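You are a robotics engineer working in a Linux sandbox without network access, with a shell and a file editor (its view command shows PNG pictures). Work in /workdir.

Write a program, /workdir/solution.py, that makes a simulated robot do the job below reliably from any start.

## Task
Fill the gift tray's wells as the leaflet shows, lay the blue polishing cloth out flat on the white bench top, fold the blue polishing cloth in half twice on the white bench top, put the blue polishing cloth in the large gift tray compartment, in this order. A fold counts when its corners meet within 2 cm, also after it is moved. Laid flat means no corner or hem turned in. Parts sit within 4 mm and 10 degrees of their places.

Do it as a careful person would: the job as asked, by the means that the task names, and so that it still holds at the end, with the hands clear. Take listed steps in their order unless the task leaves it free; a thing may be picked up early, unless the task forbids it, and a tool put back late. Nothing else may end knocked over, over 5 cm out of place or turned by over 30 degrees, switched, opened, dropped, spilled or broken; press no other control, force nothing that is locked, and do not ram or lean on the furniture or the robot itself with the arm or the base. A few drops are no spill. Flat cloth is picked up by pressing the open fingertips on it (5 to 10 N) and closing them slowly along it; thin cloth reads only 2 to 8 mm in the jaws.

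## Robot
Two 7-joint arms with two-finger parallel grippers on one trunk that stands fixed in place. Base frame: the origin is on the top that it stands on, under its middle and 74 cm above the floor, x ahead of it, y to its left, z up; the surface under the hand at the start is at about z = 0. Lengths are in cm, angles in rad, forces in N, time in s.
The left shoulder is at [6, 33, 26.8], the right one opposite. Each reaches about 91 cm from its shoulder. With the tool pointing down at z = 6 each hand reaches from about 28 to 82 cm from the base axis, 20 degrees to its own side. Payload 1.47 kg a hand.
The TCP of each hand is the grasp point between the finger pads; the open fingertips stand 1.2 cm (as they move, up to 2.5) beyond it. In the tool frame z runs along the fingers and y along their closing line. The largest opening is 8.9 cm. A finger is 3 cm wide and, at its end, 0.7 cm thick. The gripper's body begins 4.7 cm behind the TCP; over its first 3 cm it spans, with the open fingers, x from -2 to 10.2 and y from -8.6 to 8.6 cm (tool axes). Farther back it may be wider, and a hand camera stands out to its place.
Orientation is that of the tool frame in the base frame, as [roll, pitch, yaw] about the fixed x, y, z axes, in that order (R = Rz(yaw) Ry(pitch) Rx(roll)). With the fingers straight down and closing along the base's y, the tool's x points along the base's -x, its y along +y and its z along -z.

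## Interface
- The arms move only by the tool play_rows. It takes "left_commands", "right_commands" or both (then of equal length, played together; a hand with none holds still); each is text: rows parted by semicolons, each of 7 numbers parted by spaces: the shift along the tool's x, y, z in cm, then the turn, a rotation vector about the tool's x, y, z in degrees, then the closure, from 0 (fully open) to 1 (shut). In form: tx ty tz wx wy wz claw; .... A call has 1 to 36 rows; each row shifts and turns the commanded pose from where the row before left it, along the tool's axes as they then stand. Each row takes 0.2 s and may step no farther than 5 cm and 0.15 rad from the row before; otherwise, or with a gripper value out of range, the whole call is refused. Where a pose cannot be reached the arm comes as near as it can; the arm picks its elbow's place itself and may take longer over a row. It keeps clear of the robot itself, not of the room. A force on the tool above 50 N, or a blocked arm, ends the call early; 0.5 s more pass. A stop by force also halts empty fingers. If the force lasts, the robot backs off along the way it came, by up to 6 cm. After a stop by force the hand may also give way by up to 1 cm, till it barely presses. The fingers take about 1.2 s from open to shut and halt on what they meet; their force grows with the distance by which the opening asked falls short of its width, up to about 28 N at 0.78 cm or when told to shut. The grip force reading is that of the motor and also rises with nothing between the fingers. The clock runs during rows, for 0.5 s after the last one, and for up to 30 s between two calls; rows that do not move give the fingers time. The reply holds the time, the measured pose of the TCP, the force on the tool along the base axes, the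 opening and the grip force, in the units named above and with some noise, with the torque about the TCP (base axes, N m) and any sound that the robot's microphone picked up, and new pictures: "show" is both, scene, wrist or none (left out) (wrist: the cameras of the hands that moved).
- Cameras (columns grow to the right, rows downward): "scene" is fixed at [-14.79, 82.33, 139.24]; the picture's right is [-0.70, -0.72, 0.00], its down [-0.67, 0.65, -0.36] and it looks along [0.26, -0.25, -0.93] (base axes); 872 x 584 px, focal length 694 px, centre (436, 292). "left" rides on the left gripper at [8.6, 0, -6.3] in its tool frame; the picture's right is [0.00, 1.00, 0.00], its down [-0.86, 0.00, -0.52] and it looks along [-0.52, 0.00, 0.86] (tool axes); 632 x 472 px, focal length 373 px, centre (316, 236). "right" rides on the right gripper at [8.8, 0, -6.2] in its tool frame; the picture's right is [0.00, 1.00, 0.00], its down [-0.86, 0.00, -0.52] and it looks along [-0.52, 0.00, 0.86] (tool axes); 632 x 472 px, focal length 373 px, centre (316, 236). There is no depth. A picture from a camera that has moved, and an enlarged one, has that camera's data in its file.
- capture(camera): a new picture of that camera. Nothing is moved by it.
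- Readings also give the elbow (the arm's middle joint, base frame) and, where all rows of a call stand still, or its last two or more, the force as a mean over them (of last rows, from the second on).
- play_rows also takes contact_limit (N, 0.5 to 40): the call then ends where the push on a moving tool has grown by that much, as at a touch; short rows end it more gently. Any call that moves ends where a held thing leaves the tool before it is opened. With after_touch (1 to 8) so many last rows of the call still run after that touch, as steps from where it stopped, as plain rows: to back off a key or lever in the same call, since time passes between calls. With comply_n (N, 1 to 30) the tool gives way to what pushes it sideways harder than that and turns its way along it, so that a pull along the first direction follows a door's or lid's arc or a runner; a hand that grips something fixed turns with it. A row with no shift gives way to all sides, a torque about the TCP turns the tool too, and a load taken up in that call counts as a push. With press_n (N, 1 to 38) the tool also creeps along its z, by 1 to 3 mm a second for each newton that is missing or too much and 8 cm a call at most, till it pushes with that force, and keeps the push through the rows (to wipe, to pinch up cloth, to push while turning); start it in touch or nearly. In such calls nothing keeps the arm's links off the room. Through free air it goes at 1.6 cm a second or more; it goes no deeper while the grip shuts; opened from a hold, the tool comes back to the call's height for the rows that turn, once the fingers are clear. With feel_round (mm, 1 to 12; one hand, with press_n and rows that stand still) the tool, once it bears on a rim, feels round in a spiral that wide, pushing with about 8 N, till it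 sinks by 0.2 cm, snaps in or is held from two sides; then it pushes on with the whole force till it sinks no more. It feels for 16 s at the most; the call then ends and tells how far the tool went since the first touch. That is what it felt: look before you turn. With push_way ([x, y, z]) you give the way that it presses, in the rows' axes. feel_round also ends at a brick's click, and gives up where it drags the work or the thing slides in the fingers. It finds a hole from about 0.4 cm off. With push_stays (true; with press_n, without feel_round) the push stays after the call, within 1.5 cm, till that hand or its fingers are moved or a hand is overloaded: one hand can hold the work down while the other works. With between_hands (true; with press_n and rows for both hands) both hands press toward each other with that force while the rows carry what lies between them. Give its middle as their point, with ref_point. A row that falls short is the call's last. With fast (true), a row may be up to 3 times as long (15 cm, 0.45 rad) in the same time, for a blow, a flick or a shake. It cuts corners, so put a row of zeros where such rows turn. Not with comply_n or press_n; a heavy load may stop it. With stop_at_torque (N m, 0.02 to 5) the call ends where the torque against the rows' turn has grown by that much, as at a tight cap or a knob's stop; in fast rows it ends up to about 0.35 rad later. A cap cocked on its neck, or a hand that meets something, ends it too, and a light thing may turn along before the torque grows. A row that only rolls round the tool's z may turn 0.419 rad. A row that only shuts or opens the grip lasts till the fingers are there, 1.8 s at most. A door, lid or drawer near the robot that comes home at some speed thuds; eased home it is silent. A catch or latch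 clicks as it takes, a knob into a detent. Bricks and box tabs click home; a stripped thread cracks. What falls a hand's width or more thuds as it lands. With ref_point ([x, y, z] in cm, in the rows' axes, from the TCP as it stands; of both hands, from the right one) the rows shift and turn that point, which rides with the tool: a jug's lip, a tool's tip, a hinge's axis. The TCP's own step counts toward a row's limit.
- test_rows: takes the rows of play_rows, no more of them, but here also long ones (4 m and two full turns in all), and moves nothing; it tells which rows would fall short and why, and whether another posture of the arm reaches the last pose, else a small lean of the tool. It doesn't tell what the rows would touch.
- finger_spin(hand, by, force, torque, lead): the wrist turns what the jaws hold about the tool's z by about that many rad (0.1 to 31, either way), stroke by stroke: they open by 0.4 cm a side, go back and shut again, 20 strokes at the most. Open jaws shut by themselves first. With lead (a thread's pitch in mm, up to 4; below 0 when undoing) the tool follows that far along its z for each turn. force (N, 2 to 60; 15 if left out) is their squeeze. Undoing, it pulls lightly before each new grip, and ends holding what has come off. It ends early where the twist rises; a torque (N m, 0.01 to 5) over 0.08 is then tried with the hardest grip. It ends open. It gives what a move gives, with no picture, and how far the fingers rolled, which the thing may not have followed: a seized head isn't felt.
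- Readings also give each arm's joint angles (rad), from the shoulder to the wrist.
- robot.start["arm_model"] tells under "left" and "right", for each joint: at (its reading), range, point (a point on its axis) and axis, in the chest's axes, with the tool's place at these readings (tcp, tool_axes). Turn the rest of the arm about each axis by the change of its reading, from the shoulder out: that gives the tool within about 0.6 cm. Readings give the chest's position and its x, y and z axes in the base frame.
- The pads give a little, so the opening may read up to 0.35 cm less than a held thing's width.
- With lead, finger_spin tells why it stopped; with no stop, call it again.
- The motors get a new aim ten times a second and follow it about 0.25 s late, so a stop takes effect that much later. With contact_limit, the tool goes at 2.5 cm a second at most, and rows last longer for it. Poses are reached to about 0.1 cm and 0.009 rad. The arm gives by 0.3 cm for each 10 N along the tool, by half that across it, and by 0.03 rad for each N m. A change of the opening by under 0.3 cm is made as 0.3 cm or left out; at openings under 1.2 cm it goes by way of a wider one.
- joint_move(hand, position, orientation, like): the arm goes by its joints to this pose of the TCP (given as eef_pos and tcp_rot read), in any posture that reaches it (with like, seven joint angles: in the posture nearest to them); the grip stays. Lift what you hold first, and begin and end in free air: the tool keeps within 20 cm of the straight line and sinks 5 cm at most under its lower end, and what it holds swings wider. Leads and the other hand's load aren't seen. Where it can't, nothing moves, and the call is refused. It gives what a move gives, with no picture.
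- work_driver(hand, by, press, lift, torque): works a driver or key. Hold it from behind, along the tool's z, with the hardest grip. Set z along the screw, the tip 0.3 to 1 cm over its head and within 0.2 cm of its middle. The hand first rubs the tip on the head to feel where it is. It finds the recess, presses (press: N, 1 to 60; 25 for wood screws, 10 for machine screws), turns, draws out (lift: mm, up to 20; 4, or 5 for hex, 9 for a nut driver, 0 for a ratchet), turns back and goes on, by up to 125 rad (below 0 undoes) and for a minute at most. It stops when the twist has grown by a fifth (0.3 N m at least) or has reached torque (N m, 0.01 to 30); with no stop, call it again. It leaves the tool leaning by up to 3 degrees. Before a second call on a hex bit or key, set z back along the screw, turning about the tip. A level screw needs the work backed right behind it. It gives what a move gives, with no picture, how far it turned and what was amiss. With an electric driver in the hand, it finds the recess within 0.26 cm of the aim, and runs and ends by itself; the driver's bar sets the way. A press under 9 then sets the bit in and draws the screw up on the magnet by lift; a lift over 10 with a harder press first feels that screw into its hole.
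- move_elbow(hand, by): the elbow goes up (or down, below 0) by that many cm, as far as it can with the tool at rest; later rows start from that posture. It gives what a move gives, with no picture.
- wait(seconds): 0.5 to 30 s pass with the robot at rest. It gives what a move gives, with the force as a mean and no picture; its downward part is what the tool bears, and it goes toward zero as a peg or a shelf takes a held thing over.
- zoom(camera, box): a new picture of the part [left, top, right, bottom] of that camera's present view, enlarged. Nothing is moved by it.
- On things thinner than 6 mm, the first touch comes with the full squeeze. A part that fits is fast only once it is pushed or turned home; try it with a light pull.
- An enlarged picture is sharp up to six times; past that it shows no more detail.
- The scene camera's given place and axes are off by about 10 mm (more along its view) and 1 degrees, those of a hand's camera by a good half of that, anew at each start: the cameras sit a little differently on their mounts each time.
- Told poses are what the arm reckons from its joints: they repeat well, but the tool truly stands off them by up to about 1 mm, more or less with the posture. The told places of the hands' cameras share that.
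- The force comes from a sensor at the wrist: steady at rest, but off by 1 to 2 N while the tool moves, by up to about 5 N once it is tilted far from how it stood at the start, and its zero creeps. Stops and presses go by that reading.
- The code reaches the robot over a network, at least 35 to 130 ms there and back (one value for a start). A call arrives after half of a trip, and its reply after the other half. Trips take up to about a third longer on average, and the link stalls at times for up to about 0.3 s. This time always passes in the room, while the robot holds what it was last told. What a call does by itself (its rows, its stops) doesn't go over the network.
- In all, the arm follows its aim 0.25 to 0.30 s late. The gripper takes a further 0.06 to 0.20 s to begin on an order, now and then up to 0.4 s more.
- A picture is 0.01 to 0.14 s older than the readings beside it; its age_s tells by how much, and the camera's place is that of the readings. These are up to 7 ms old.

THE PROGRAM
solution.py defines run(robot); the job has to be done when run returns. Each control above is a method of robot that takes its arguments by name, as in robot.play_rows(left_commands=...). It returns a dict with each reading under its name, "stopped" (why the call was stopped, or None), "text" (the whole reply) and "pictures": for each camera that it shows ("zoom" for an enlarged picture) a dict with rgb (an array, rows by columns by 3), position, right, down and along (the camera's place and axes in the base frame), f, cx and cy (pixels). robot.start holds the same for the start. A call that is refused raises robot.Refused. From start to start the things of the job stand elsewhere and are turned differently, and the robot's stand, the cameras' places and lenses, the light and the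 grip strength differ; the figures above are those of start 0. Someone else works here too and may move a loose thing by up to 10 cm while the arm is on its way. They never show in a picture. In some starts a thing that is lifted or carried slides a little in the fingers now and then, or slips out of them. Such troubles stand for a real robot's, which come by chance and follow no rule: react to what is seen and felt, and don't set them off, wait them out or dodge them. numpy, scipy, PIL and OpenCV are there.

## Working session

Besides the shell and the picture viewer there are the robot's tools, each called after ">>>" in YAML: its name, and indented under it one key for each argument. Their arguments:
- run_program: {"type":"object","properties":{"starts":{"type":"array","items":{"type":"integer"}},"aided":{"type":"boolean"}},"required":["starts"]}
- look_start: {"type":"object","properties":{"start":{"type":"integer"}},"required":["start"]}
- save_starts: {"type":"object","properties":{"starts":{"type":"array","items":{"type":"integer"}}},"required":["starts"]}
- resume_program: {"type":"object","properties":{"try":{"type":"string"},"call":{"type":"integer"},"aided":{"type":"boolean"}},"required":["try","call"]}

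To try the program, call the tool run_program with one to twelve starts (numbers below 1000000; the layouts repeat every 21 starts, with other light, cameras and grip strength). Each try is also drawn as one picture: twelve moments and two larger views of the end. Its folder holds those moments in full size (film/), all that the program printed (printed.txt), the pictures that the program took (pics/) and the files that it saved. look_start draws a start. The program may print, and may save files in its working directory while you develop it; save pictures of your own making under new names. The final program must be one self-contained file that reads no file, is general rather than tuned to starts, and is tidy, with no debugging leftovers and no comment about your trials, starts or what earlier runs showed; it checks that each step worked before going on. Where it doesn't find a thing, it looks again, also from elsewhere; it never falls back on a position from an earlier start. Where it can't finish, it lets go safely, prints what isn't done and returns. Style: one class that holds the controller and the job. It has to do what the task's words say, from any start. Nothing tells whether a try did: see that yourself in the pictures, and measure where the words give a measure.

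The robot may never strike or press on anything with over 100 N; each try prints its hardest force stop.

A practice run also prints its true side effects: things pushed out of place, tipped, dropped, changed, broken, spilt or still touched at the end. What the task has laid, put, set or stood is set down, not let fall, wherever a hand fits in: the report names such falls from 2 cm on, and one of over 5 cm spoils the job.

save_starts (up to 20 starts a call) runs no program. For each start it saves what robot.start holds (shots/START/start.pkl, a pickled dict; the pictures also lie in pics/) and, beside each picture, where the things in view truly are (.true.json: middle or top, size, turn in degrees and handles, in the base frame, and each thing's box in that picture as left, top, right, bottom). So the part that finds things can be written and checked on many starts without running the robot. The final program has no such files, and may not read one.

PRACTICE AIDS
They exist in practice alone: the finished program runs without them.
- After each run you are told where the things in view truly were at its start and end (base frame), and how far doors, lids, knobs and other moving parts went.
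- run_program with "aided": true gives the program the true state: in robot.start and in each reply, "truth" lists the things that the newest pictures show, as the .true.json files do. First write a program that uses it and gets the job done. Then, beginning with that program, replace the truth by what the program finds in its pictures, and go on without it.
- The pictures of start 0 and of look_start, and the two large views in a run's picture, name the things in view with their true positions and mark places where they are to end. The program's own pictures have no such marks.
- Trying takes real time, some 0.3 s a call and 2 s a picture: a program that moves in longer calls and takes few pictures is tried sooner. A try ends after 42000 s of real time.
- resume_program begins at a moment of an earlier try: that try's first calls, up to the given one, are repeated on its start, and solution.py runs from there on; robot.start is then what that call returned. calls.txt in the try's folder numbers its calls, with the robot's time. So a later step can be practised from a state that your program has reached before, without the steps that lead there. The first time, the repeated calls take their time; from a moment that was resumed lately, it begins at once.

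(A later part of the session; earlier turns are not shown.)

```bash
cd /workdir && cat src/30_core.py src/40_look.py
```

```text
class GiftPacker:
    """The two-arm controller and the job. A step that can't go on raises RuntimeError."""

    def __init__(self, robot):
        self.robot = robot
        self.now = dict(robot.start)
        self.opening = {hand: self.now[hand + "_width"] for hand in SHOULDER}
        self.mount = {hand: np.zeros(7) for hand in SHOULDER}
        self.load = {hand: [] for hand in SHOULDER}
        self.white = {}
        self.tray = None
        self.leaflet = None
        self.clutter = {}
        self.loose = []
        self.filled = set()
        self.done = 0
        self.tolerances = iter(FLAT_TOLERANCES)
        self.fold_grips = list(FOLD_GRIPS)
        self.random = np.random.default_rng(0)

    # ------------------------------------------------------------------ motion

    def pose(self, hand):
        """The measured pose, its yaw counted the way the last joint is wound."""
        axes = Rotation.from_euler("xyz", self.now[hand + "_tcp_rot"]).as_matrix()
        pose = pose_of(self.now[hand + "_eef_pos"], axes)
        spin = np.degrees(self.now[hand + "_joint angles"][6]) * (1 if hand == LEFT else -1)
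        near = heading(pose[:2] - SHOULDER[hand][:2]) - 180 + spin
        pose[3] = near + wrap(pose[3] - near)
        return pose

    def width(self, hand):
        return self.now[hand + "_width"]

    def twist(self, hand):
        """How far the upper arm is twisted, in rad."""
        return abs(self.now[hand + "_joint angles"][2])

    @staticmethod
    def unwound(hand, pose):
        """The same pose with the yaw that lies within the last joint's range."""
        middle = heading(pose[:2] - SHOULDER[hand][:2]) - 180
        return pose_at(pose, pose[2], middle + wrap(pose[3] - middle), pose[4:])

    @staticmethod
    def steps(waypoints, step=4.0, turn=7.5):
        """Poses along straight legs, the first left out. A waypoint may hold a pose per hand."""
        poses = []
        for a, b in zip(waypoints, waypoints[1:]):
            change = np.asarray(b) - a
            count = max(1, np.ceil(length(change[..., :3]).max() / step), np.ceil(length(change[..., 3:]).max() / turn))
            poses.extend(np.linspace(a, b, int(count) + 1)[1:])
        return np.array(poses)

    def room_distance(self, points):
        """Distance from points to the furniture, the robot's columns and the things on the bench."""
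        flat = points[..., :2]
        gaps = [BACK_WALL_X - points[..., 0], SIDE_WALL_Y - points[..., 1], box_distance(points, *SILL) - 0.5,
                length(flat) - 4.5]
        girth = np.interp(points[..., 2], [2, 4, 7, 15], [6.8, 5.8, 5.8, 7.3])
        gaps += [np.maximum(length(flat - shoulder[:2]) - girth, points[..., 2] - 30) for shoulder in SHOULDER.values()]
        if self.leaflet is not None:
            local = turned(flat - self.leaflet[:2], -self.leaflet[2])
            face = 0.454 * points[..., 2] - 0.891 * local[..., 0]
            beyond = np.stack([face, abs(local[..., 1]) - 21.0, points[..., 2] - 26.5], -1)
            gaps.append(box_distance(beyond, -1e3, 0) - 0.3)
        return np.min(gaps, 0)

    def clutter_distance(self, points, ignore=()):
        """Distance from points to the tray and to the loose things, each a set of upright cylinders."""
        gaps = [np.full(points.shape[:-1], 99.0)]
        if self.tray is not None and "tray" not in ignore:
            local = np.dstack([turned(points[..., :2] - self.tray[:2], -self.tray[2]), points[..., 2]])
            gaps.append(box_distance(local, [*-TRAY_HALF, -9], [*TRAY_HALF, TRAY_RIM]))
        upright = [(part.kind, part.xy, part.floor) for part in self.loose if "parts" not in ignore]
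        upright += [(WELLS[index].kind, self.on_tray(WELLS[index].xy), TRAY_FLOOR) for index in self.filled]
        cylinders = [[*xy, PARTS[kind].width * (0.62 if kind == "brooch" else 0.5), floor + PARTS[kind].height]
                     for kind, xy, floor in upright]
        cylinders += [row for name, rows in self.clutter.items() if name not in ignore for row in rows]
        if cylinders:
            x, y, radius, height = np.transpose(cylinders)
            low = points[..., 2] < height.max() + 8
            near = points[low][:, None]
            distance = np.maximum(length(near[..., :2] - np.c_[x, y]) - radius, near[..., 2] - height)
            gaps[0][low] = distance.min(1)
        return np.min(gaps, 0)

    def on_tray(self, local):
        return self.tray[:2] + turned(local, self.tray[2])

    def margins(self, paths, width=None, ignore=()):
        """The room that the arms have at each pose of their paths; below zero it can't be taken."""
        arms = {hand: sweep(hand, self.now[hand + "_joint angles"], paths.get(hand, [self.pose(hand)]),
                            width if width and hand in paths else self.width(hand), self.load[hand]) for hand in SHOULDER}
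        left, right = arms.values()
        apart = length(left.centres[:, :, None] - right.centres[:, None]) - left.radii[:, None] - right.radii
        gaps = [apart.min((1, 2))]
        for arm in map(arms.get, paths):
            distance = np.minimum(self.room_distance(arm.centres), self.clutter_distance(arm.centres, ignore))
            sill = (box_distance(arm.centres, *SILL) - arm.radii - 0.5).min(1)
            gaps += [arm.room, (distance - arm.radii).min(1), 3 * sill]
        return np.min(gaps, 0)

    def margin(self, ways, width=None, ignore=()):
        """The least room along each hand's waypoints, not counting the way to the first."""
        waypoints = np.stack(list(ways.values()), 1)
        lead = self.steps([np.array([self.pose(hand) for hand in ways]), waypoints[0]], 8.0, 25.0)
        poses = np.array([*lead, *self.steps(waypoints, 1.5)])
        return self.margins(dict(zip(ways, poses.swapaxes(0, 1))), width, ignore)[len(lead) - 1:].min()

    def play(self, paths, openings=None, **options):
        """Run the hands through equally many poses. Tells whether the rows were stopped."""
        rows = {}
        for hand, poses in paths.items():
            poses = np.vstack([self.pose(hand), poses])
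            axes = axes_of(poses)
            shifts = np.einsum("nij,ni->nj", axes[:-1], np.diff(poses[:, :3], axis=0))
            turns = Rotation.from_matrix(axes[:-1].transpose(0, 2, 1) @ axes[1:]).as_rotvec(degrees=True)
            asked = np.broadcast_to(self.opening[hand] if openings is None else openings, len(shifts))
            self.opening[hand] = asked[-1]
            table = np.c_[shifts, turns, np.clip(1 - asked / OPEN, 0, 1)]
            rows[hand + "_commands"] = [" ".join(f"{value:.4f}" for value in row) for row in table]
        for first in range(0, len(shifts), 36):
            commands = {key: ";".join(lines[first:first + 36]) for key, lines in rows.items()}
            self.now.update(self.robot.play_rows(**commands, **options))
            if self.now["stopped"]:
                return True
        return False

    def follow(self, paths, openings=None):
        """Play paths that should meet nothing, and check that the hands arrived. Cloth may drop off open fingers."""
        while self.play(paths, openings):
            if "left the tool" not in self.now["stopped"] or any(self.load[hand] or self.opening[hand] == 0 for hand in paths):
                raise RuntimeError(self.now["stopped"])
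            passed = sum(length(np.array(poses) - self.pose(hand)) for hand, poses in paths.items()).argmin()
            paths = {hand: poses[passed:] for hand, poses in paths.items()}
        for hand, poses in paths.items():
            if length(self.pose(hand)[:3] - poses[-1][:3]) > 1.5:
                raise RuntimeError(f"the {hand} hand fell short of its goal")

    def move(self, hand, *waypoints, step=3.0, opening=None):
        self.follow({hand: self.steps([self.pose(hand), *waypoints], step)}, opening)

    def grip(self, hand, opening, rows=1, **options):
        openings = np.linspace(self.opening[hand], opening, rows + 1)[1:]
        self.play({hand: np.tile(self.pose(hand), (rows, 1))}, openings, **options)

    def rest(self, seconds=0.5):
        self.now.update(self.robot.wait(seconds=seconds))

    def route(self, hand, goal, width, ignore=()):
        """Waypoints through free air: the plainest way if it is clear, else one bent until it is."""
        start, base = self.pose(hand), SHOULDER[hand][:2]

        def rated(vias):
            margins = self.margins({hand: self.steps([start, start, *vias, goal], 1.5)}, width, ignore)
            ramp = 0.12 * np.arange(len(margins)) - 0.4
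            wanted = np.minimum(1.2, np.minimum(margins[0] + ramp, max(margins[-1], 0.3) + ramp[::-1]))
            return SimpleNamespace(vias=vias, lack=(np.maximum(wanted - margins, 0) ** 2).sum(),
                                   passable=margins.min() > min(-0.3, margins[0] - 0.2, max(margins[-1], -0.7) - 0.1))

        bearing = (heading(start[:2] - base) + heading(goal[:2] - base)) / 2
        hub = base + 29.0 * toward(bearing) if hand == LEFT else [28.0, (start[1] + goal[1]) / 2]
        aside = turned(unit(goal[:2] - start[:2]), 90)
        plain = [[]] + [[shifted((start + goal) / 2, by * aside)] for by in (5, -5, 10, -10)]
        for z in sorted({max(start[2], goal[2], floor) for floor in (0.0, 10.5, 14.0, 22.0, 30.0)}):
            plain += [[raised(start, z), raised(goal, z)],
                      [raised(start, z), pose_at(hub, z, (start[3] + goal[3]) / 2), raised(goal, z)]]
        plain += [[raised(start, max(start[2], 12)), pose_at(hub, 18, (start[3] + goal[3]) / 2), raised(goal, max(goal[2], 12))]]
        best = None
        for option in map(rated, plain):
            if best is None or option.lack < best.lack:
                best = option
            if best.lack < 0.05:
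                break
        for _ in range(400):
            if best.lack < 0.05:
                break
            vias = np.array(best.vias) if len(best.vias) else np.linspace(start, goal, 5)[1:-1]
            vias[self.random.integers(len(vias))] += self.random.normal(0, [2, 2, 2.5, 10, 6, 6]) * self.random.uniform(0.3, 1.5)
            vias[:, 2] = np.maximum(vias[:, 2], min(start[2], goal[2]))
            best = min(best, rated(vias), key=lambda option: option.lack)
        if best.lack >= 0.05 and not best.passable:
            raise RuntimeError(f"no clear way for the {hand} hand")
        return [*best.vias, goal]

    def travel(self, hand, goal, opening=None, ignore=(), step=4.5):
        way = self.route(hand, goal, self.width(hand) if opening is None else opening, ignore)
        self.move(hand, *way, step=step, opening=opening)

    def go_home(self, hand):
        """Go to the waiting place and there undo the twist that the upper arm has gathered."""
        home = HOME[hand]
        if length(self.pose(hand) - home) > 1.5:
            self.travel(hand, home)
        if self.twist(hand) > 0.2:
            joints = [np.radians(heading(home[:2] - SHOULDER[hand][:2])) * JOINT_SENSE[hand][0], -0.3, 0.0, 2.3, 0.0, 1.1, 0.0]
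            self.now.update(self.robot.joint_move(
                hand=hand, position=home[:3].tolist(), orientation=Rotation.from_matrix(axes_of(home)).as_euler("xyz").tolist(),
                like=sweep(hand, joints, np.tile(home, (3, 1)), OPEN, []).joints.tolist()))

    # ------------------------------------------------------------------ seeing

    def view_of(self, hand, picture):
        """A picture's camera, its colour contrasts and the pixels that the fingers leave clear."""
        image = cv2.GaussianBlur(picture["rgb"].astype(np.float32), (0, 0), 0.8)
        grey = image.min(2)
        white = self.white.setdefault(hand, np.median(image[grey > np.percentile(grey, 60)], 0))
        r, g, b = (image * white.mean() / white).transpose(2, 0, 1)
        view = SimpleNamespace(
            origin=np.array(picture["position"]), axes=np.array([picture[key] for key in ("right", "down", "along")]).T,
            focal=picture["f"], centre=np.array([picture["cx"], picture["cy"]]), mount=self.mount[hand],
            red=contrast(r, g), yellow=contrast(g, b), blue=contrast(b, r), light=g / np.percentile(grey, 85))
        pose, half, tip = self.pose(hand), self.width(hand) / 2, fingertip(self.width(hand))
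        fingers = np.zeros(grey.shape, np.uint8)
        for side in (-1, 1):
            box = [[x, side * (half + y), tip - z] for x in (-1.7, 1.7) for y, z in [(-0.3, -0.3), (1.2, -0.3), (-0.3, 7), (3.5, 6)]]
            corners = to_pixels(view, pose[:3] + box @ axes_of(pose).T)
            cv2.fillConvexPoly(fingers, cv2.convexHull(corners.astype(np.int32)), 1)
        view.clear = fingers == 0
        return view

    def look(self, hand):
        self.rest()
        return self.view_of(hand, self.robot.capture(camera=hand)["pictures"][hand])

    def calibrate(self, views):
        """Find how the left camera sits on its mount, and the tray, from the wells seen from all sides."""
        sightings = well_sightings(views, self.tray, WELLS)
        if len({id(view) for view, _, _ in sightings}) < 4:
            return False
        fit = robust_fit(lambda x: np.r_[well_errors(sightings, x[:3], x[3:]), 0.05 * x[3:]], np.r_[self.tray, np.zeros(7)])
        if np.percentile(abs(fit.fun), 80) > 0.1:
            return False
        self.tray, self.mount[LEFT][:] = fit.x[:3], fit.x[3:]
        return True

    def track_tray(self, view, well):
        """Set the tray's place right by an empty well. Tells whether that was seen about where it should be."""
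        sightings = well_sightings([view], self.tray, [well])
        if not sightings:
            return False
        fit = robust_fit(lambda xy: well_errors(sightings, np.r_[xy, self.tray[2]]), self.tray[:2])
        if np.percentile(abs(fit.fun), 80) > 0.1 or length(fit.x - self.tray[:2]) > 1.5:
            return False
        self.tray[:2] = fit.x
        return True

    def floor_at(self, xy):
        """The height that a part at this place stands on."""
        local = turned(xy - self.tray[:2], -self.tray[2])
        return TRAY_FLOOR if (abs(local) < TRAY_HALF).all() else 0.0

    def in_sight(self, view, xy):
        """Whether this is a place on the bench that neither the leaflet nor the room hides from the view."""
        return xy[0] > FRONT_EDGE_X and self.room_distance(np.linspace([*xy, 2.2], view.origin, 30)).min() > 0.3

    def green_spots(self, view):
        """The places on the bare bench at which a view shows a ring's green band."""
        bands = [to_level(view, pixels, 2.5) for pixels in outlines(view, np.minimum(-view.red, view.yellow), 0.12, convex=True)]
        spots = [band.mean(0) for band in bands if 4 < area(band) < 25]
        return [xy for xy in spots if self.in_sight(view, xy) and self.floor_at(xy) == 0]

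    def parts_in(self, view, kinds):
        """The upright parts of these kinds that a view shows, on the bench or the tray."""
        found = []
        for kind in kinds:
            shape = PARTS[kind]
            for pixels in outlines(view, *part_colour(view, kind), convex=kind != "phial"):
                flat = to_level(view, pixels, 2.2)
                xy = flat.mean(0)
                if not (self.in_sight(view, xy) and 0.12 < area(flat) / shape.width ** 2 < 2.0 and stands_out(view, kind, pixels)):
                    continue
                z = self.floor_at(xy)
                fit = robust_fit(lambda place: part_errors(view, shape, pixels, place, z), xy)
                error = np.percentile(abs(fit.fun), 75)
                if error < 0.13 + 0.001 * length([*xy, 2.2] - view.origin):
                    turn = brooch_heading(view, fit.x, z) if kind == "brooch" else None
                    found.append(SimpleNamespace(kind=kind, xy=fit.x, floor=z, turn=turn))
        return found

    def take_stock(self, view):
        """Note the parts in view as seated or loose. Gives the loose ones."""
        fresh = []
        for part in self.parts_in(view, {well.kind for index, well in enumerate(WELLS) if index not in self.filled}):
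            seats = {index for index, well in enumerate(WELLS)
                     if well.kind == part.kind and length(self.on_tray(well.xy) - part.xy) < 0.45}
            self.filled |= seats
            if all(length(self.on_tray(WELLS[index].xy) - part.xy) > 2.0 for index in self.filled):
                fresh.append(part)
        # A glint of gold on a larger part can pass for a thimble.
        larger = [part for part in fresh + self.loose if part.kind != "thimble"]
        fresh = [part for part in fresh if part.kind != "thimble" or all(length(part.xy - other.xy) > 2.4 for other in larger)]
        self.loose = fresh + [old for old in self.loose if all(length(old.xy - new.xy) > 2.0 for new in fresh)]
        return fresh
```

```bash
cd /workdir && cat src/50_parts.py src/80_job.py
```

```text
    # ------------------------------------------------------------------ filling the wells

    def look_from(self, hand, poses, opening=OPEN):
        """Views from those of the poses that are free."""
        for pose in poses:
            if self.margin({hand: [pose, pose]}) > 0.5:
                self.travel(hand, pose, opening)
                yield self.look(hand)

    def best_way(self, hand, ways, width, ignore=(), costs=0.0, least=-0.3):
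        """Of several ways, one that has room and needs little turning of the wrist."""
        margins = np.array([self.margin({hand: way}, width, ignore) for way in ways])
        turns = np.array([abs(way[0][3] - self.pose(hand)[3]) + 10 * length(way[0][4:]) for way in ways])
        best = np.argmax(np.minimum(margins, 1.2) - turns / 800 - costs - 99 * (margins < least))
        if margins[best] < least:
            raise RuntimeError(f"no room for the {hand} hand")
        return ways[best]

    def survey(self, nudge=(0.0, 0.0), opening=OPEN):
        """Look over the bench, and find the leaflet, the tray and the cloth."""
        poses = [shifted(np.array(pose, float), nudge) for pose in SURVEY_POSES]
        views = list(self.look_from(LEFT, poses, opening))
        leaflet, tray = find_leaflet(views), find_tray(views)
        self.leaflet = self.leaflet if leaflet is None else leaflet
        if tray is not None and (self.tray is None or length((tray - self.tray) * [1, 1, 0.2]) > 1.5):
            self.tray = tray
        if len(self.filled) < len(WELLS):
            self.clutter["cloth"] = max((heap_cylinders(view, view.blue > 0.15, 6.5) for view in views), key=len)
        return views

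    def find_bearings(self):
        """Learn where everything stands, and how the left camera sits."""
        self.go_home(RIGHT)
        view = self.look(RIGHT)
        self.clutter["laundry"] = heap_cylinders(view, view.yellow > 0.2, 12.0)
        for nudge in NUDGES:
            views = self.survey(nudge)
            if self.tray is None or self.leaflet is None:
                continue
            wells = self.on_tray([9.6, 0.0])
            sides = [pose_at(wells + 1.5 * toward(yaw), z, yaw) for yaw, z in [(0, 10), (-90, 13), (-250, 13), (-180, 10)]]
            views += self.look_from(LEFT, sides)
            if self.calibrate(views):
                for view in views:
                    self.take_stock(view)
                return
        raise RuntimeError("the tray and its leaflet weren't found")

    def seek(self, kind):
        """A loose part of this kind; where none is known, look for it anew, from other places each time."""
        fallen = []
        for nudge in [None, *NUDGES, *NUDGES]:
            if fallen:
                self.topple_ring(fallen[0])
                self.go_home(LEFT)
            if nudge is not None:
                views = self.survey(nudge)
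                self.loose = []
                for view in views:
                    self.take_stock(view)
                fallen = [xy for view in views if kind == "ring" for xy in self.green_spots(view)]
            for part in self.loose:
                if part.kind == kind:
                    return part
        raise RuntimeError(f"no upright {kind} was found")

    def topple_ring(self, xy):
        """Lay flat a ring that has fallen onto its rim: grip it by its faces, and tilt it past its balance."""
        thickness, stops = PARTS["ring"].height, [(0, 5, 0), (0, 2, 0), (0, 3, 0), (0, 3.2, 1), (0, 2.6, 1), (4.5, 6, 1)]
        for turn in (0, 90, 30, 120, 60, 150):
            ways = [[tip_pose(xy + out * side, z, yaw, 48 * side if tilted else lean, thickness) for out, z, tilted in stops]
                    for yaw in self.yaws_for(xy, turn)[::2] for side in toward([turn - 90, turn + 90]) for lean in [(0, 0), (-14, 5)]]
            with suppress(RuntimeError):
                above, low, *tilting, away = self.best_way(LEFT, ways, OPEN)
                self.travel(LEFT, above, OPEN)
                self.lower(LEFT, low[2], 3, 0.5)
                self.grip(LEFT, thickness - 0.9, 5)
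                if abs(self.width(LEFT) - thickness) < 0.4:
                    self.move(LEFT, *tilting, step=1.0)
                    self.grip(LEFT, thickness + 1.5, 3)
                    return self.move(LEFT, away, step=0.6)
                self.grip(LEFT, OPEN)
                self.move(LEFT, above)

    def yaws_for(self, xy, turn):
        """The yaws at which the left hand can take a round part, or a square one with this heading."""
        yaws = np.arange(0, 360, 15) if turn is None else turn + np.arange(0, 360, 90)
        return [self.unwound(LEFT, pose_at(xy, 0, yaw))[3] for yaw in yaws]

    def way_onto(self, part, opening):
        """From where the camera sees the part well, down to the grasp; askew only where there is no other room."""
        shape = PARTS[part.kind]

        def way(yaw, beyond, lean, last):
            return [tip_pose(part.xy + ahead * toward(yaw), part.floor + GRASP_HEIGHT + up, yaw, np.multiply(share, lean), shape.width)
                    for ahead, up, share in [(beyond, CARRY_LIFT, 1), (0, CARRY_LIFT, 1), (0, 1.5, max(last, 0.7)), (0, 0, last)]]

        yaws, outward = self.yaws_for(part.xy, part.turn), unit(part.xy - SHOULDER[LEFT][:2])
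        square = [way(yaw, beyond, lean, 0) for yaw in yaws
                  for beyond, lean in [(2, (0, 0)), (0, (0, -8)), (0, (-12, 5)), (0, (-25, 5))]]
        if part.turn is not None:
            yaws = yaws + self.yaws_for(part.xy, part.turn - 18) + self.yaws_for(part.xy, part.turn + 18)
        askew = [way(yaw, 0, lean, 0.7) for yaw in yaws for lean in (16 * outward, -16 * outward)]
        costs = np.repeat([0.0, 1.1], [len(square), len(askew)])
        return self.best_way(LEFT, square + askew, opening, ["tray"] * (part.floor > 0), costs)

    def held_place(self, view, hold):
        """How far ahead of the fingers' middle the held part is, by its near edge; None if that isn't seen."""
        pose, shape, capped = self.pose(LEFT), PARTS[hold.kind], hold.kind == "phial"
        z, radius = (shape.rest if capped else shape.profile)[0]
        ahead = np.arange(-1.0, 1.0, 0.01)
        strip = pose[:2] + turned(np.dstack(np.meshgrid(ahead - radius, np.linspace(-0.2, 0.2, 9))), pose[3])
        colour, level = part_colour(view, hold.kind)
        shade = sample(view, np.clip(colour / level, 0.5, 1.2), at_height(strip, pose[2] - hold.drop + z)).mean(0)
        rise = np.convolve(np.gradient(shade), np.bartlett(21), "same") * (-1 if capped else 1)
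        first = np.argmax(rise > 0.6 * rise.max())
        return ahead[rise[:first + 25].argmax()] if rise.max() > 0.15 else None

    def approach(self, kind, opening):
        """Go above a part of this kind and see it from there. Gives the part and the way down, if it is still there."""
        known = self.seek(kind)
        self.loose = [part for part in self.loose if part is not known]
        way = np.array(self.way_onto(known, opening))
        self.travel(LEFT, way[0], opening)
        for part in self.take_stock(self.look(LEFT)):
            turn = wrap(part.turn - known.turn, 90) if part.kind == kind == "brooch" else 0.0
            if part.kind == kind and length(part.xy - known.xy) < 0.6 and abs(turn) < 6:
                return part, way[1:] + pose_at(part.xy - known.xy, 0, turn)
        return None, None

    def pick_up(self, kind):
        """Grip a part of this kind and lift it. Gives how it is held, or None if that didn't work."""
        width = PARTS[kind].width
        part, way = self.approach(kind, width + 1.5)
        if part is None:
            return None
        self.move(LEFT, way[0])
        if not self.play({LEFT: self.steps(way, 0.5, 4)}, contact_limit=4):
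            self.move(LEFT, way[-1])
            self.grip(LEFT, width - 0.9, 3)
            view, pose = self.look(LEFT), self.pose(LEFT)
            hold = SimpleNamespace(kind=kind, drop=pose[2] - part.floor, ahead=(part.xy - pose[:2]) @ toward(pose[3]),
                                   turn=None if part.turn is None else pose[3] - wrap(part.turn - self.tray[2], 90))
            hold.seen = self.held_place(view, hold)
            hold.leeway = 0.38 if part.floor > 0 else 0.2  # gold mirrors the tray's lining, which shifts the edge seen
            hold.square = (length(pose[4:]) < 2 and self.width(LEFT) < width + 0.1
                           and hold.seen is not None and abs(hold.seen - hold.ahead) < 0.6)
            if self.width(LEFT) > width - 0.5:
                self.loose = [other for other in self.loose if other is not part]
                self.load[LEFT] = [[7, *(width / 2 - 0.5) * toward(angle), hold.drop - 0.5, 0.5] for angle in range(0, 360, 60)]
                if not self.play({LEFT: self.steps(way[::-1], 1.5, 5)}):
                    return hold
        self.load[LEFT] = []
        self.grip(LEFT, width + 1.5)
        self.move(LEFT, way[0], step=1.5)
        return None

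    def carry(self, goal):
        """Travel with a part in the left hand. Tells whether it is still there."""
        width = self.width(LEFT)
        stopped = self.play({LEFT: self.steps([self.pose(LEFT), *self.route(LEFT, goal, width)], 3.0)})
        return not stopped and self.width(LEFT) > width - 0.4

    def lower(self, hand, z, force, step=0.2):
        """Go down to the height z. Tells whether the hand touched something on the way."""
        pose = self.pose(hand)
        return self.play({hand: self.steps([pose, raised(pose, z)], step)}, contact_limit=force)

    def let_go(self, hold):
        self.load[LEFT] = []
        self.grip(LEFT, PARTS[hold.kind].width + 0.5)
        self.move(LEFT, raised(self.pose(LEFT), max(self.pose(LEFT)[2], hold.drop + CARRY_LIFT + 0.5)), step=1.5)

    def set_aside(self, hold):
        """Stand a badly held part in the empty compartment, to take it anew from there."""
        place = self.on_tray(COMPARTMENT + [2.0, 0.0])
        if self.carry(self.unwound(LEFT, pose_at(place, hold.drop + CARRY_LIFT, self.pose(LEFT)[3]))):
            self.lower(LEFT, hold.drop + TRAY_FLOOR - 0.2, 3, 0.3)

    def insert(self, well, hold):
        """Lower the held part into its well, feeling for the opening if it meets the rim."""
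        yaw, seat = self.pose(LEFT)[3], hold.drop + TRAY_FLOOR
        if hold.turn is not None:
            yaw += wrap(self.tray[2] - yaw, 90)
        for miss in [(0, 0), *(0.13 * toward(np.array([0, 180, 60, 240, 120, 300])))]:
            over = pose_at(self.on_tray(well.xy) + turned(np.subtract(miss, [hold.ahead, 0]), yaw), hold.drop + FOAM_TOP + 0.4, yaw)
            self.move(LEFT, raised(over, max(over[2], self.pose(LEFT)[2])), over, step=1.2)
            self.move(LEFT, over)
            self.lower(LEFT, seat - 0.3, 2.5, 0.12)
            if self.pose(LEFT)[2] < seat + 0.6:
                if self.pose(LEFT)[2] > seat + 0.15:
                    self.lower(LEFT, seat - 0.1, 5, 0.1)
                return True
            self.move(LEFT, over)
        self.move(LEFT, raised(over, hold.drop + CARRY_LIFT))
        return False

    def has_slid(self, view, hold):
        place = self.held_place(view, hold)
        return place is None or abs(place - hold.seen) > hold.leeway

    def deliver(self, well, hold):
        """Carry the held part to its well and seat it, or else set it down safely."""
        for _ in range(3 if hold.square else 0):
            xy = self.on_tray(well.xy)
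            yaws = self.yaws_for(xy, None if hold.turn is None else self.tray[2])
            ways = [[pose_at(xy + ahead * toward(yaw), hold.drop + up, yaw)
                     for ahead, up in [(2.5, CARRY_LIFT), (0, CARRY_LIFT), (0, TRAY_FLOOR)]] for yaw in yaws]
            twists = 0 if hold.turn is None else abs(wrap(np.array(yaws) - hold.turn))
            lookout = self.best_way(LEFT, ways, self.width(LEFT) + 0.6, ["tray"], twists / 300)[0]
            if not self.carry(lookout):
                break
            view = self.look(LEFT)
            if self.track_tray(view, well):
                if not self.has_slid(view, hold) and self.insert(well, hold):
                    self.let_go(hold)
                    self.move(LEFT, raised(lookout, 11.0))
                    return
                break
            self.survey(opening=None)
        if self.width(LEFT) > PARTS[hold.kind].width - 0.6:
            self.set_aside(hold)
        self.let_go(hold)

    def fill_wells(self):
        for index, well in enumerate(WELLS):
            for _ in range(8):
                if index in self.filled:
                    break
                self.go_home(LEFT)
                hold = self.pick_up(well.kind)
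                if hold:
                    self.deliver(well, hold)
                    self.take_stock(self.look(LEFT))
            if index not in self.filled:
                raise RuntimeError(f"the {well.kind} couldn't be seated")

    # ------------------------------------------------------------------ the job

    def pack_cloth(self):
        """One go at the cloth's three steps, each checked by eye."""
        self.done = 1
        frame = self.spread_cloth()
        self.done = 2
        self.fold_lengthwise(frame)
        self.stand_back()
        near, far = self.slide_to_edge(self.see_folded(1, LANE[2] - 90))
        self.fold_across(near, far)
        frame = self.see_folded(2, 0, far - [5, 0])
        self.done = 3
        self.survey()
        self.lay_in_tray(self.slide_to_edge(frame)[0])
        frame = self.see_folded(2, self.tray[2], self.on_tray(COMPARTMENT))
        if length(frame.middle - self.on_tray(COMPARTMENT)) > 3.5:
            raise RuntimeError("the cloth doesn't lie within the compartment")
        self.done = 4

    def work(self):
        self.find_bearings()
        self.fill_wells()
        self.go_home(LEFT)
        del self.clutter["cloth"]
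        for _ in range(CLOTH_TRIES - 1):
            with suppress(RuntimeError):
                return self.pack_cloth()
        self.pack_cloth()

    def run(self):
        """Do the job; where it can't be finished, let go safely and tell what isn't done."""
        try:
            self.work()
        except Exception as trouble:
            print(f"Stopped, because {trouble}. Not done: {'; '.join(STEPS[self.done:])}.")
            with suppress(RuntimeError, self.robot.Refused):
                self.stand_back()


def run(robot):
    GiftPacker(robot).run()
```

```bash
cd /workdir && cat src/60_cloth.py
```

```text
    # ------------------------------------------------------------------ handling cloth

    def see_cloth(self, hand=LEFT, whole=True, first=()):
        """The cloth's shape, from as many views as it takes to see some or the whole of it."""
        known, cloth = 0, None
        self.go_home(hand)
        for view in self.look_from(hand, np.array([*first, *LOOKOUTS[hand]], float)):
            cells, places = cloth_cells(view)
            known = np.where(known == 0, np.sign(cells), known)
            mask = largest_patch(cv2.morphologyEx(np.uint8(known > 0), cv2.MORPH_OPEN, np.ones((3, 3))))
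            unseen = (cv2.dilate(mask, np.ones((9, 9))) > 0) & cv2.erode(np.uint8(known == 0), np.ones((3, 3)))
            cloth = shape_of(mask, places) if mask.sum() > 3000 else None
            if cloth and not (whole and unseen.any()):
                break
        self.go_home(hand)
        if cloth is None:
            raise RuntimeError("the cloth wasn't found")
        return cloth

    def tips(self, hand):
        """The hand's pose, with the place of its shut fingertips for that of the TCP."""
        pose = self.pose(hand)
        return np.r_[pose[:3] + fingertip(0.2) * axes_of(pose)[:, 2], pose[3:]]

    def steer(self, hands, waypoints, step=2.5, opening=None):
        """Lead the fingertips through waypoints (one per hand in each), turning and leaning the wrists as the room demands."""
        def rated(tips):
            poses = [[tip_pose(tip, max(tip[2], 0.1 + 0.025 * length(tip[4:])), tip[3], tip[4:], opening or self.width(hand))
                      for hand, tip in zip(hands, pair)] for pair in tips]
            paths = dict(zip(hands, self.steps([np.array([*map(self.pose, hands)]), *np.array(poses)], step).swapaxes(0, 1)))
            margins = self.margins(paths, opening)
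            cost = (np.maximum(0.4 - margins, 0) ** 2).sum() + 0.01 * abs(tips - waypoints).sum()
            return SimpleNamespace(tips=tips, paths=paths, cost=cost, least=margins.min())

        best = rated(np.array(waypoints))
        for _ in range(400):
            if best.least > 0:
                break
            tips = best.tips.copy()
            tips[self.random.integers(len(tips)), self.random.integers(len(hands)), 3:] += self.random.normal(0, [2, 4, 4])
            best = min(best, rated(tips), key=lambda option: option.cost)
        if best.least < -0.8:
            raise RuntimeError("no room to move the cloth")
        self.follow(best.paths, opening)

    def touch_down(self, tips, yaws, depth, opening, stroke, hover=4.5):
        """Set the fingertips on tips of the cloth, the inner finger this deep in, with room for an inward stroke."""
        ways = {}
        for hand, tip in tips.items():
            inward = toward(tip.inward)
            xy = tip.xy + (depth - opening / 2) * inward
            lows = [self.unwound(hand, tip_pose(xy, 0.9, tip.inward + turn, width=opening)) for turn in (-90, 90, -100, -110, -70)]
            plans = [[tip_pose(xy, hover, low[3], low[4:] + lean, opening), low, shifted(low, stroke * inward, -0.7)]
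                     for low in lows for lean in [(0, 0), (-12, 0), (-22, 4), (9, -5)]]
            costs = [abs(wrap(low[3] - yaws[hand])) / 30 + abs(wrap(low[3] - tip.inward, 90)) / 10 for _, low, _ in plans]
            ways[hand] = self.best_way(hand, plans, opening, costs=np.array(costs), least=-0.7)[:2]
            self.travel(hand, ways[hand][0], opening)
        self.play({hand: np.linspace(*way, int(1.6 * hover))[1:] for hand, way in ways.items()}, contact_limit=4)
        self.play({hand: np.linspace(way[1], shifted(way[1], z=-1.5), 6) for hand, way in ways.items()}, contact_limit=3)

    def pinch(self, spots, opening, sweep):
        """Press on the bench and close the fingers slowly, moving inward by this share of what they close."""
        openings = np.r_[[opening] * 3, np.arange(opening, 1.1, -0.4), 0, 0, 0]
        sweeps = sweep * (opening - np.r_[opening, openings[:-1]])
        self.play({hand: [shifted(self.pose(hand), by * toward(spot.inward)) for by in sweeps] for hand, spot in spots.items()},
                  openings, press_n=8)
        return self.holds_cloth(spots)

    def bite(self, tips, yaws, depth=3.3, hover=4.5):
        """Pinch up the very edge of the cloth: the outer finger sweeps it against the inner.

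        Tells whether all hands hold some; if not, all let go again.
        """
        opening = depth + 1.3
        self.touch_down(tips, yaws, depth, opening, opening / 2, hover)
        if self.pinch(tips, opening, 0.5):
            return True
        self.lay_edge({hand: tip.inward + 180 for hand, tip in tips.items()})
        return False

    def holds_cloth(self, hands):
        return min(map(self.width, hands)) > 0.08

    def lift_off(self, hands):
        """Raise the fingers, leaning the wrists homeward and so away from the sill."""
        starts = {hand: self.tips(hand) for hand in hands}
        self.steer(hands, [[pose_at(start, max(z, start[2]), start[3], start[4:] + lean * unit(HOME[hand][:2] - start[:2]))
                            for hand, start in starts.items()] for z, lean in [(1.5, 0), (2.5, 10), (5.0, 18)]])

    def lay_edge(self, outwards):
        """Let go of the tips and nudge them over outward, then stroke out the crease that the pinch has left."""
        starts = {hand: self.tips(hand) for hand in outwards}
        self.play({hand: [self.pose(hand)] * 2 for hand in outwards}, 4.0)
        self.steer(outwards, [[pose_at(starts[hand][:2] + out * toward(way), z, starts[hand][3]) for hand, way in outwards.items()]
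                              for out, z in [(2.5, 1.3), (2.5, 2.0), (-1.5, 2.0)]], 0.8)
        with suppress(RuntimeError):
            self.stroke({hand: SimpleNamespace(xy=starts[hand][:2] + 3.8 * toward(way), inward=way + 180) for hand, way in outwards.items()})
        self.lift_off(outwards)

    def stroke(self, tips, depth=6.0):
        """Hold the cloth down with the inner finger while the outer one, opening, skims over the tip."""
        openings = np.r_[[1.3] * 5, np.arange(1.3, depth + 0.5, 0.4), [depth + 0.5] * 3]
        asides, paths = np.array([0, 3, -3, 6, -6]), {}
        for hand, tip in tips.items():
            inward, yaw = toward(tip.inward), self.pose(hand)[3]
            ways = [[tip_pose(tip.xy + (depth - opening / 2) * inward, z, yaw + wrap(tip.inward + 90 - yaw, 180),
                              turned([np.degrees(0.25 / (opening + 0.7)), aside], tip.inward), opening)
                     for z, opening in [(1.6, 1.3), (0.75, 1.3), *((0.35, opening) for opening in openings)]] for aside in asides]
            paths[hand] = self.best_way(hand, ways, 4.0, costs=0.5 * abs(asides), least=-0.7)
        self.follow({hand: [*np.linspace(self.pose(hand), path[0], 6), *np.linspace(*path[:2], 4)] for hand, path in paths.items()}, 1.3)
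        self.play({hand: path[2:] for hand, path in paths.items()}, openings, press_n=4)

    def release(self, hands):
        self.play({hand: [self.pose(hand)] for hand in hands}, 4.5)
        self.lift_off(hands)

    # ------------------------------------------------------------------ spreading the cloth

    @staticmethod
    def abreast(along, z, apart, yaws, splay=0.0, back=0.0):
        """Fingertip poses side by side in the lane, with yaws counted from it and the wrists leaning apart and back."""
        middle = min(0.0, 12 - apart / 2) * (along > 0)
        return [pose_at(in_lane(along, middle + side * apart / 2), z, LANE[2] + yaw, turned([-back, side * splay], LANE[2]))
                for side, yaw in zip(SIDE.values(), yaws)]

    def hands_apart(self):
        return length(self.tips(LEFT)[:3] - self.tips(RIGHT)[:3])

    def hang(self, yaws, most):
        """Lift the cloth over the near end of the lane and draw it taut, this far at most. Gives its width there."""
        apart = np.clip(self.hands_apart() - 3, 17.0, 20.0)
        lift = [[raised(self.tips(hand), 3.0) for hand in SIDE], self.abreast(-7, 14, apart, yaws, 20)]
        self.steer(SIDE, lift * (self.tips(LEFT)[2] < 14).item() + [self.abreast(-16, 29, apart, yaws, 30)])
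        for hand in SIDE:
            if self.twist(hand) > 0.9:
                self.now.update(self.robot.move_elbow(hand=hand, by=30))
        way, gains = toward(LANE[2] + 90), np.arange(0.0, (most - apart) / 2, 0.2)
        taut = self.play({hand: [shifted(self.pose(hand), SIDE[hand] * gain * way) for gain in gains] for hand in SIDE}, contact_limit=2.0)
        if not self.holds_cloth(SIDE):
            raise RuntimeError("the cloth slipped out of the fingers")
        return self.hands_apart() - 1.0 * taut

    def draw_out(self, cloth):
        """Let the cloth hang from one tip and lay it out lengthwise, so that a corner trails behind."""
        tips = [tip_of(cloth, cloth.outline @ toward(angle)) for angle in range(0, 360, 30)]
        tips.sort(key=lambda tip: max(0, abs(length(tip.xy - SHOULDER[LEFT][:2]) - 33) - 9) - length(tip.xy - cloth.middle) + self.random.normal())
        self.travel(RIGHT, PARKED)
        for tip in tips:
            with suppress(RuntimeError):
                self.bite({LEFT: tip}, {LEFT: -120}, hover=7.5)
                break
        if self.opening[LEFT] > 0:
            raise RuntimeError("the cloth couldn't be pinched")
        yaw = LANE[2] - 70
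        self.steer([LEFT], [[raised(self.tips(LEFT), 9)], [pose_at((31, 37), 42, yaw)], [pose_at((30, 6), 42, yaw)]], 3.5)
        self.steer([LEFT], [[pose_at(xy, z, yaw)] for xy, z in [((30, 9), 36), ((32, 42), 4), ((32.5, 48), 1)]])

    def take_trailing_corner(self, hand, yaw, depths, reach):
        for depth in depths:
            cloth = self.see_cloth(hand, whole=False)
            if self.bite({hand: tip_of(cloth, reach(cloth.outline))}, {hand: yaw}, depth, 6.0):
                return
        raise RuntimeError("a corner of the cloth couldn't be pinched")

    def lay_by_hem(self, hanging=(-90, -90), landing=(-45, -135)):
        """With two neighbouring corners in hand, let the cloth hang and lay it down the lane."""
        apart = self.hang(hanging, 26.0)
        way = [(-14, 26, 0, 30), (-9, 22, 0, 30), (0, 12, 0.25, 25), (7, 5, 0.7, 12), (10.8, 2, 1, 0)]
        self.steer(SIDE, [self.abreast(along, z, apart - share, np.add(hanging, share * np.subtract(landing, hanging)), splay)
                          for along, z, share, splay in way])
        self.lay_edge({hand: LANE[2] + yaw + 90 for hand, yaw in zip(SIDE, landing)})

    def open_out(self, cloth):
        """Find two neighbouring corners by letting the cloth hang, and lay it out from them.

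        Hung from any point, its lowest point is a corner; hung from both, it is a neighbour of that corner.
        """
        self.draw_out(cloth)
        self.take_trailing_corner(RIGHT, -10, (3.5, 4.2, 4.9), lambda outline: length(outline - self.tips(LEFT)[:2]))
        yaws = (-70, -160)
        apart = self.hang(yaws, 29.0)
        self.steer(SIDE, [self.abreast(along, z, apart, yaws, splay, back)
                          for along, z, splay, back in [(-15, 20, 25, 0), (1, 7, 10, 10), (14, 1, 0, 20)]])
        self.release([LEFT])
        self.take_trailing_corner(LEFT, LANE[2] - 90, (3.3, 3.8, 4.4), lambda outline: -outline @ toward(LANE[2]))
        self.lay_by_hem((-90, -215), (-45, -235))

    def stand_back(self):
        """Lay any cloth that is held down the lane, and go home."""
        holding = [hand for hand in SIDE if self.opening[hand] == 0]
        if any(self.tips(hand)[2] > 4 for hand in holding):
            ends = dict(zip(SIDE, self.abreast(9, 2, np.clip(self.hands_apart() - 2, 17, 24), (-70, -130))))
            self.steer(holding, [[ends[hand] for hand in holding]])
        if holding:
            self.release(holding)
        low = [hand for hand in SIDE if self.tips(hand)[2] < 3.0]
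        if low:
            self.lift_off(low)
        for hand in (RIGHT, LEFT):
            self.go_home(hand)

    def lay_again(self, cloth):
        """Take the two near corners, which trailed last time, and lay the cloth out from them."""
        corners = {hand: corner_flaw(cloth, tip.inward + 180, 1.5) for hand, tip in zip(SIDE, corners_of(cloth)[:1:-1])}
        if self.bite(corners, {hand: LANE[2] - 90 - 45 * SIDE[hand] for hand in SIDE}):
            self.lay_by_hem()

    @contextmanager
    def hand_at(self, hand, flaw):
        """Bring a hand in low from the middle of the lane, so as to pass under the sill, and take it back the same way."""
        self.go_home(OTHER[hand])
        if self.twist(hand) > 0.7:
            self.go_home(hand)
        hub, start, end = in_lane(-1.5), *(flaw.xy + inside * toward(flaw.inward) for inside in (7.7, 3.0))
        stops = [(xy, z, lean_to_reach(xy) * (hand == LEFT)) for xy, z in [(hub, 4), (hub, 2), (start, 1), (end, 0)]]
        yaws = [self.unwound(hand, pose_at(start, 0, flaw.inward + turn))[3] for turn in (-90, 90)]
        above = self.best_way(hand, [[tip_pose(xy, z, yaw, lean) for xy, z, lean in stops] for yaw in yaws], 1.3)[0]
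        self.travel(hand, above, 1.3)
        way = [[pose_at(hub, 2.4, above[3])], [pose_at(start, 2.0, above[3], stops[2][2])]]
        self.steer([hand], way)
        try:
            yield
        finally:
            self.steer([hand], [*way[::-1], [pose_at(hub, 5.0, above[3], 18 * unit(HOME[hand][:2] - hub))]], opening=1.3)

    def stroke_out(self, hand, flaw):
        """Unroll a flap that lies on top of the cloth, or as much of it as the fingers span."""
        self.stroke({hand: SimpleNamespace(xy=flaw.xy + max(0, 2 * flaw.lack - 6.6) * toward(flaw.inward), inward=flaw.inward)}, 8.3)
        self.steer([hand], [[raised(self.tips(hand), 2.9)]])

    def smooth_hems(self, cloth):
        """Stroke each turned-in hem of the opened cloth for as long as that helps. Gives its new shape."""
        for turn in (0, 90, -90):
            before = np.inf
            while cloth.area > 0.8 * CLOTH_SIDE ** 2:
                flaws = hem_flaws(cloth, turn)
                lack = sum(flaw.lack for flaw in flaws)
                if not 0 < lack < 0.75 * before:
                    break
                for flaw in flaws:
                    hand = RIGHT if max(flaw.xy + 4 * toward(flaw.inward)) < 30 else LEFT
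                    with suppress(RuntimeError), self.hand_at(hand, flaw):
                        self.stroke_out(hand, flaw)
                self.stand_back()
                before, cloth = lack, self.see_cloth()
        return cloth

    def along_diagonal(self, corner, places, opening=None):
        """Lead the left fingertips, closing along a corner's diagonal, through places of [depth, height] on it."""
        yaw = self.pose(LEFT)[3] + wrap(corner.inward + 90 - self.pose(LEFT)[3], 180)
        spots = [(corner.xy + depth * toward(corner.inward), z) for depth, z in places]
        self.steer([LEFT], [[pose_at(xy, z, yaw, lean_to_reach(xy))] for xy, z in spots], 1.2, opening)

    def see_corner(self, corner):
        """Look at a corner from close by: across its tip for what it lacks, and from farther in for the tip's height."""
        sights = []
        for depth in (3.0, 0.4):
            self.along_diagonal(corner, [(corner.lack + depth, 2.3)] * 2, 7.5)
            view = self.look(LEFT)
            cells, places = top_view(view, view.blue * view.clear, self.pose(LEFT)[:2], 7, 0.0, 0.05)
            mask = largest_patch(cv2.morphologyEx(np.uint8(cells > 0.15), cv2.MORPH_OPEN, np.ones((3, 3))))
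            if not mask.any():
                raise RuntimeError("the cloth's corner wasn't where it had been seen")
            seen = corner_flaw(shape_of(mask, places), corner.inward + 180)
            sights.append([seen.xy @ toward(seen.inward) + seen.lack, view.origin[:2] @ toward(seen.inward)])
        parallax, baseline = np.diff(sights, axis=0)[0]
        seen.height = view.origin[2] * parallax / max(parallax - baseline, 1.0)
        return seen

    def uncurl(self, corner):
        """Take a raised tip by its faces and turn it over like a page, which bends its crease the other way."""
        depth = np.interp(corner.lack, [1.1, 2.0], [0.3, 1.6])
        self.along_diagonal(corner, [(depth, 2.3)] * 4 + [(depth, 0.6)], 3.4)
        openings = np.r_[np.arange(3.4, 1.1, -0.4), 0, 0, 0]
        sweeps = 1.7 - np.r_[3.4, openings[:-1]] / 2
        self.play({LEFT: [shifted(self.pose(LEFT), by * toward(corner.inward)) for by in sweeps]}, openings)
        if self.holds_cloth([LEFT]):
            self.along_diagonal(corner, [(3, 2), (10, 2.4), *[(11, 0.5)] * 3, (10, 2.4), (3, 2), (2.2, 1.6)])
        self.grip(LEFT, 3.4)
        self.along_diagonal(corner, [(2.2, 2.3)])

    def sharpen(self, corner, most, highest):
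        """Stroke out a turned corner and uncurl a raised one. Tells whether its lack and height end within these bounds."""
        corner.height = 0.0
        with suppress(RuntimeError), self.hand_at(LEFT, corner):
            corner = self.see_corner(corner)
            for _ in range(3):
                before = corner.lack
                if corner.lack > (1.35 if corner.height > 0.75 else 0.85):
                    self.stroke_out(LEFT, corner)
                    corner = self.see_corner(corner)
                if corner.lack < 2.2 and corner.height > min(highest, np.interp(corner.lack, [0.3, 0.75], [1.7, 0.75])):
                    self.uncurl(corner)
                    corner = self.see_corner(corner)
                if corner.lack > before - 0.15:
                    break
        return corner.lack < most and corner.height < highest

    def fold_reach(self, frame):
        """How far from the flat cloth's middle the left hand has room to pinch it for the fold; None if it has none."""
        for reach in self.fold_grips[0] - np.array([0.0, 0.7, 1.4]):
            pinch = tip_pose(frame.middle + turned([0, reach], frame.heading), 0.2, frame.heading - 90)
            if self.margin({LEFT: [pinch, pinch]}, 4.0) > 0.2:
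                return reach
        return None

    def lies_flat(self, cloth, tolerance):
        """Whether the cloth lies square and at its full size in the lane, with room for the hands to fold it."""
        frame = frame_of(cloth)
        lack = max([frame.stray - 1.0, *(flaw.lack for turn in (0, 90, 180, 270) for flaw in hem_flaws(cloth, turn))])
        in_place = length(frame.middle - LANE[:2]) < 5.0 and self.fold_reach(frame) is not None
        return in_place and lack < tolerance + 0.6 and frame.skew < 2.2

    def finish_off(self, cloth, tolerance):
        """Put right the hems and corners of the opened cloth. Tells whether it then lies flat."""
        cloth = self.smooth_hems(cloth)
        left, right = corners_of(cloth)[:2]
        corners = [corner_flaw(cloth, heading(left.xy - right.xy) + turn) for turn in (-45, -135, 45, 135)]
        # The near corners have to lie the lower, since they are drawn over the bench in the fold.
        return (all([self.sharpen(corner, tolerance + 0.15, tolerance + 1.0) for corner in corners[:2]])
                and self.lies_flat(self.see_cloth(), tolerance)
                and all(self.sharpen(corner, tolerance, tolerance + 0.25) for corner in corners[2:]))

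    def spread_cloth(self):
        """Work the cloth until it lies flat in the lane, and give its frame."""
        layings = 0
        for tolerance in self.tolerances:
            self.stand_back()
            cloth = self.see_cloth()
            if cloth.area > 0.8 * CLOTH_SIDE ** 2:
                flat = self.finish_off(cloth, tolerance)
                self.stand_back()
                cloth = self.see_cloth()
                if flat and self.lies_flat(cloth, tolerance):
                    return frame_of(cloth)
            corners = corners_of(cloth)
            opened = cloth.area > 0.49 * CLOTH_SIDE ** 2 and length(corners[2].xy - corners[3].xy) > 18
            layings = layings + 1 if opened and layings < (9 if cloth.area > 0.9 * CLOTH_SIDE ** 2 else 3) else 0
            try:
                (self.lay_again if layings else self.open_out)(cloth)
            except RuntimeError:
                layings *= 3
        raise RuntimeError("the cloth couldn't be laid flat")
```

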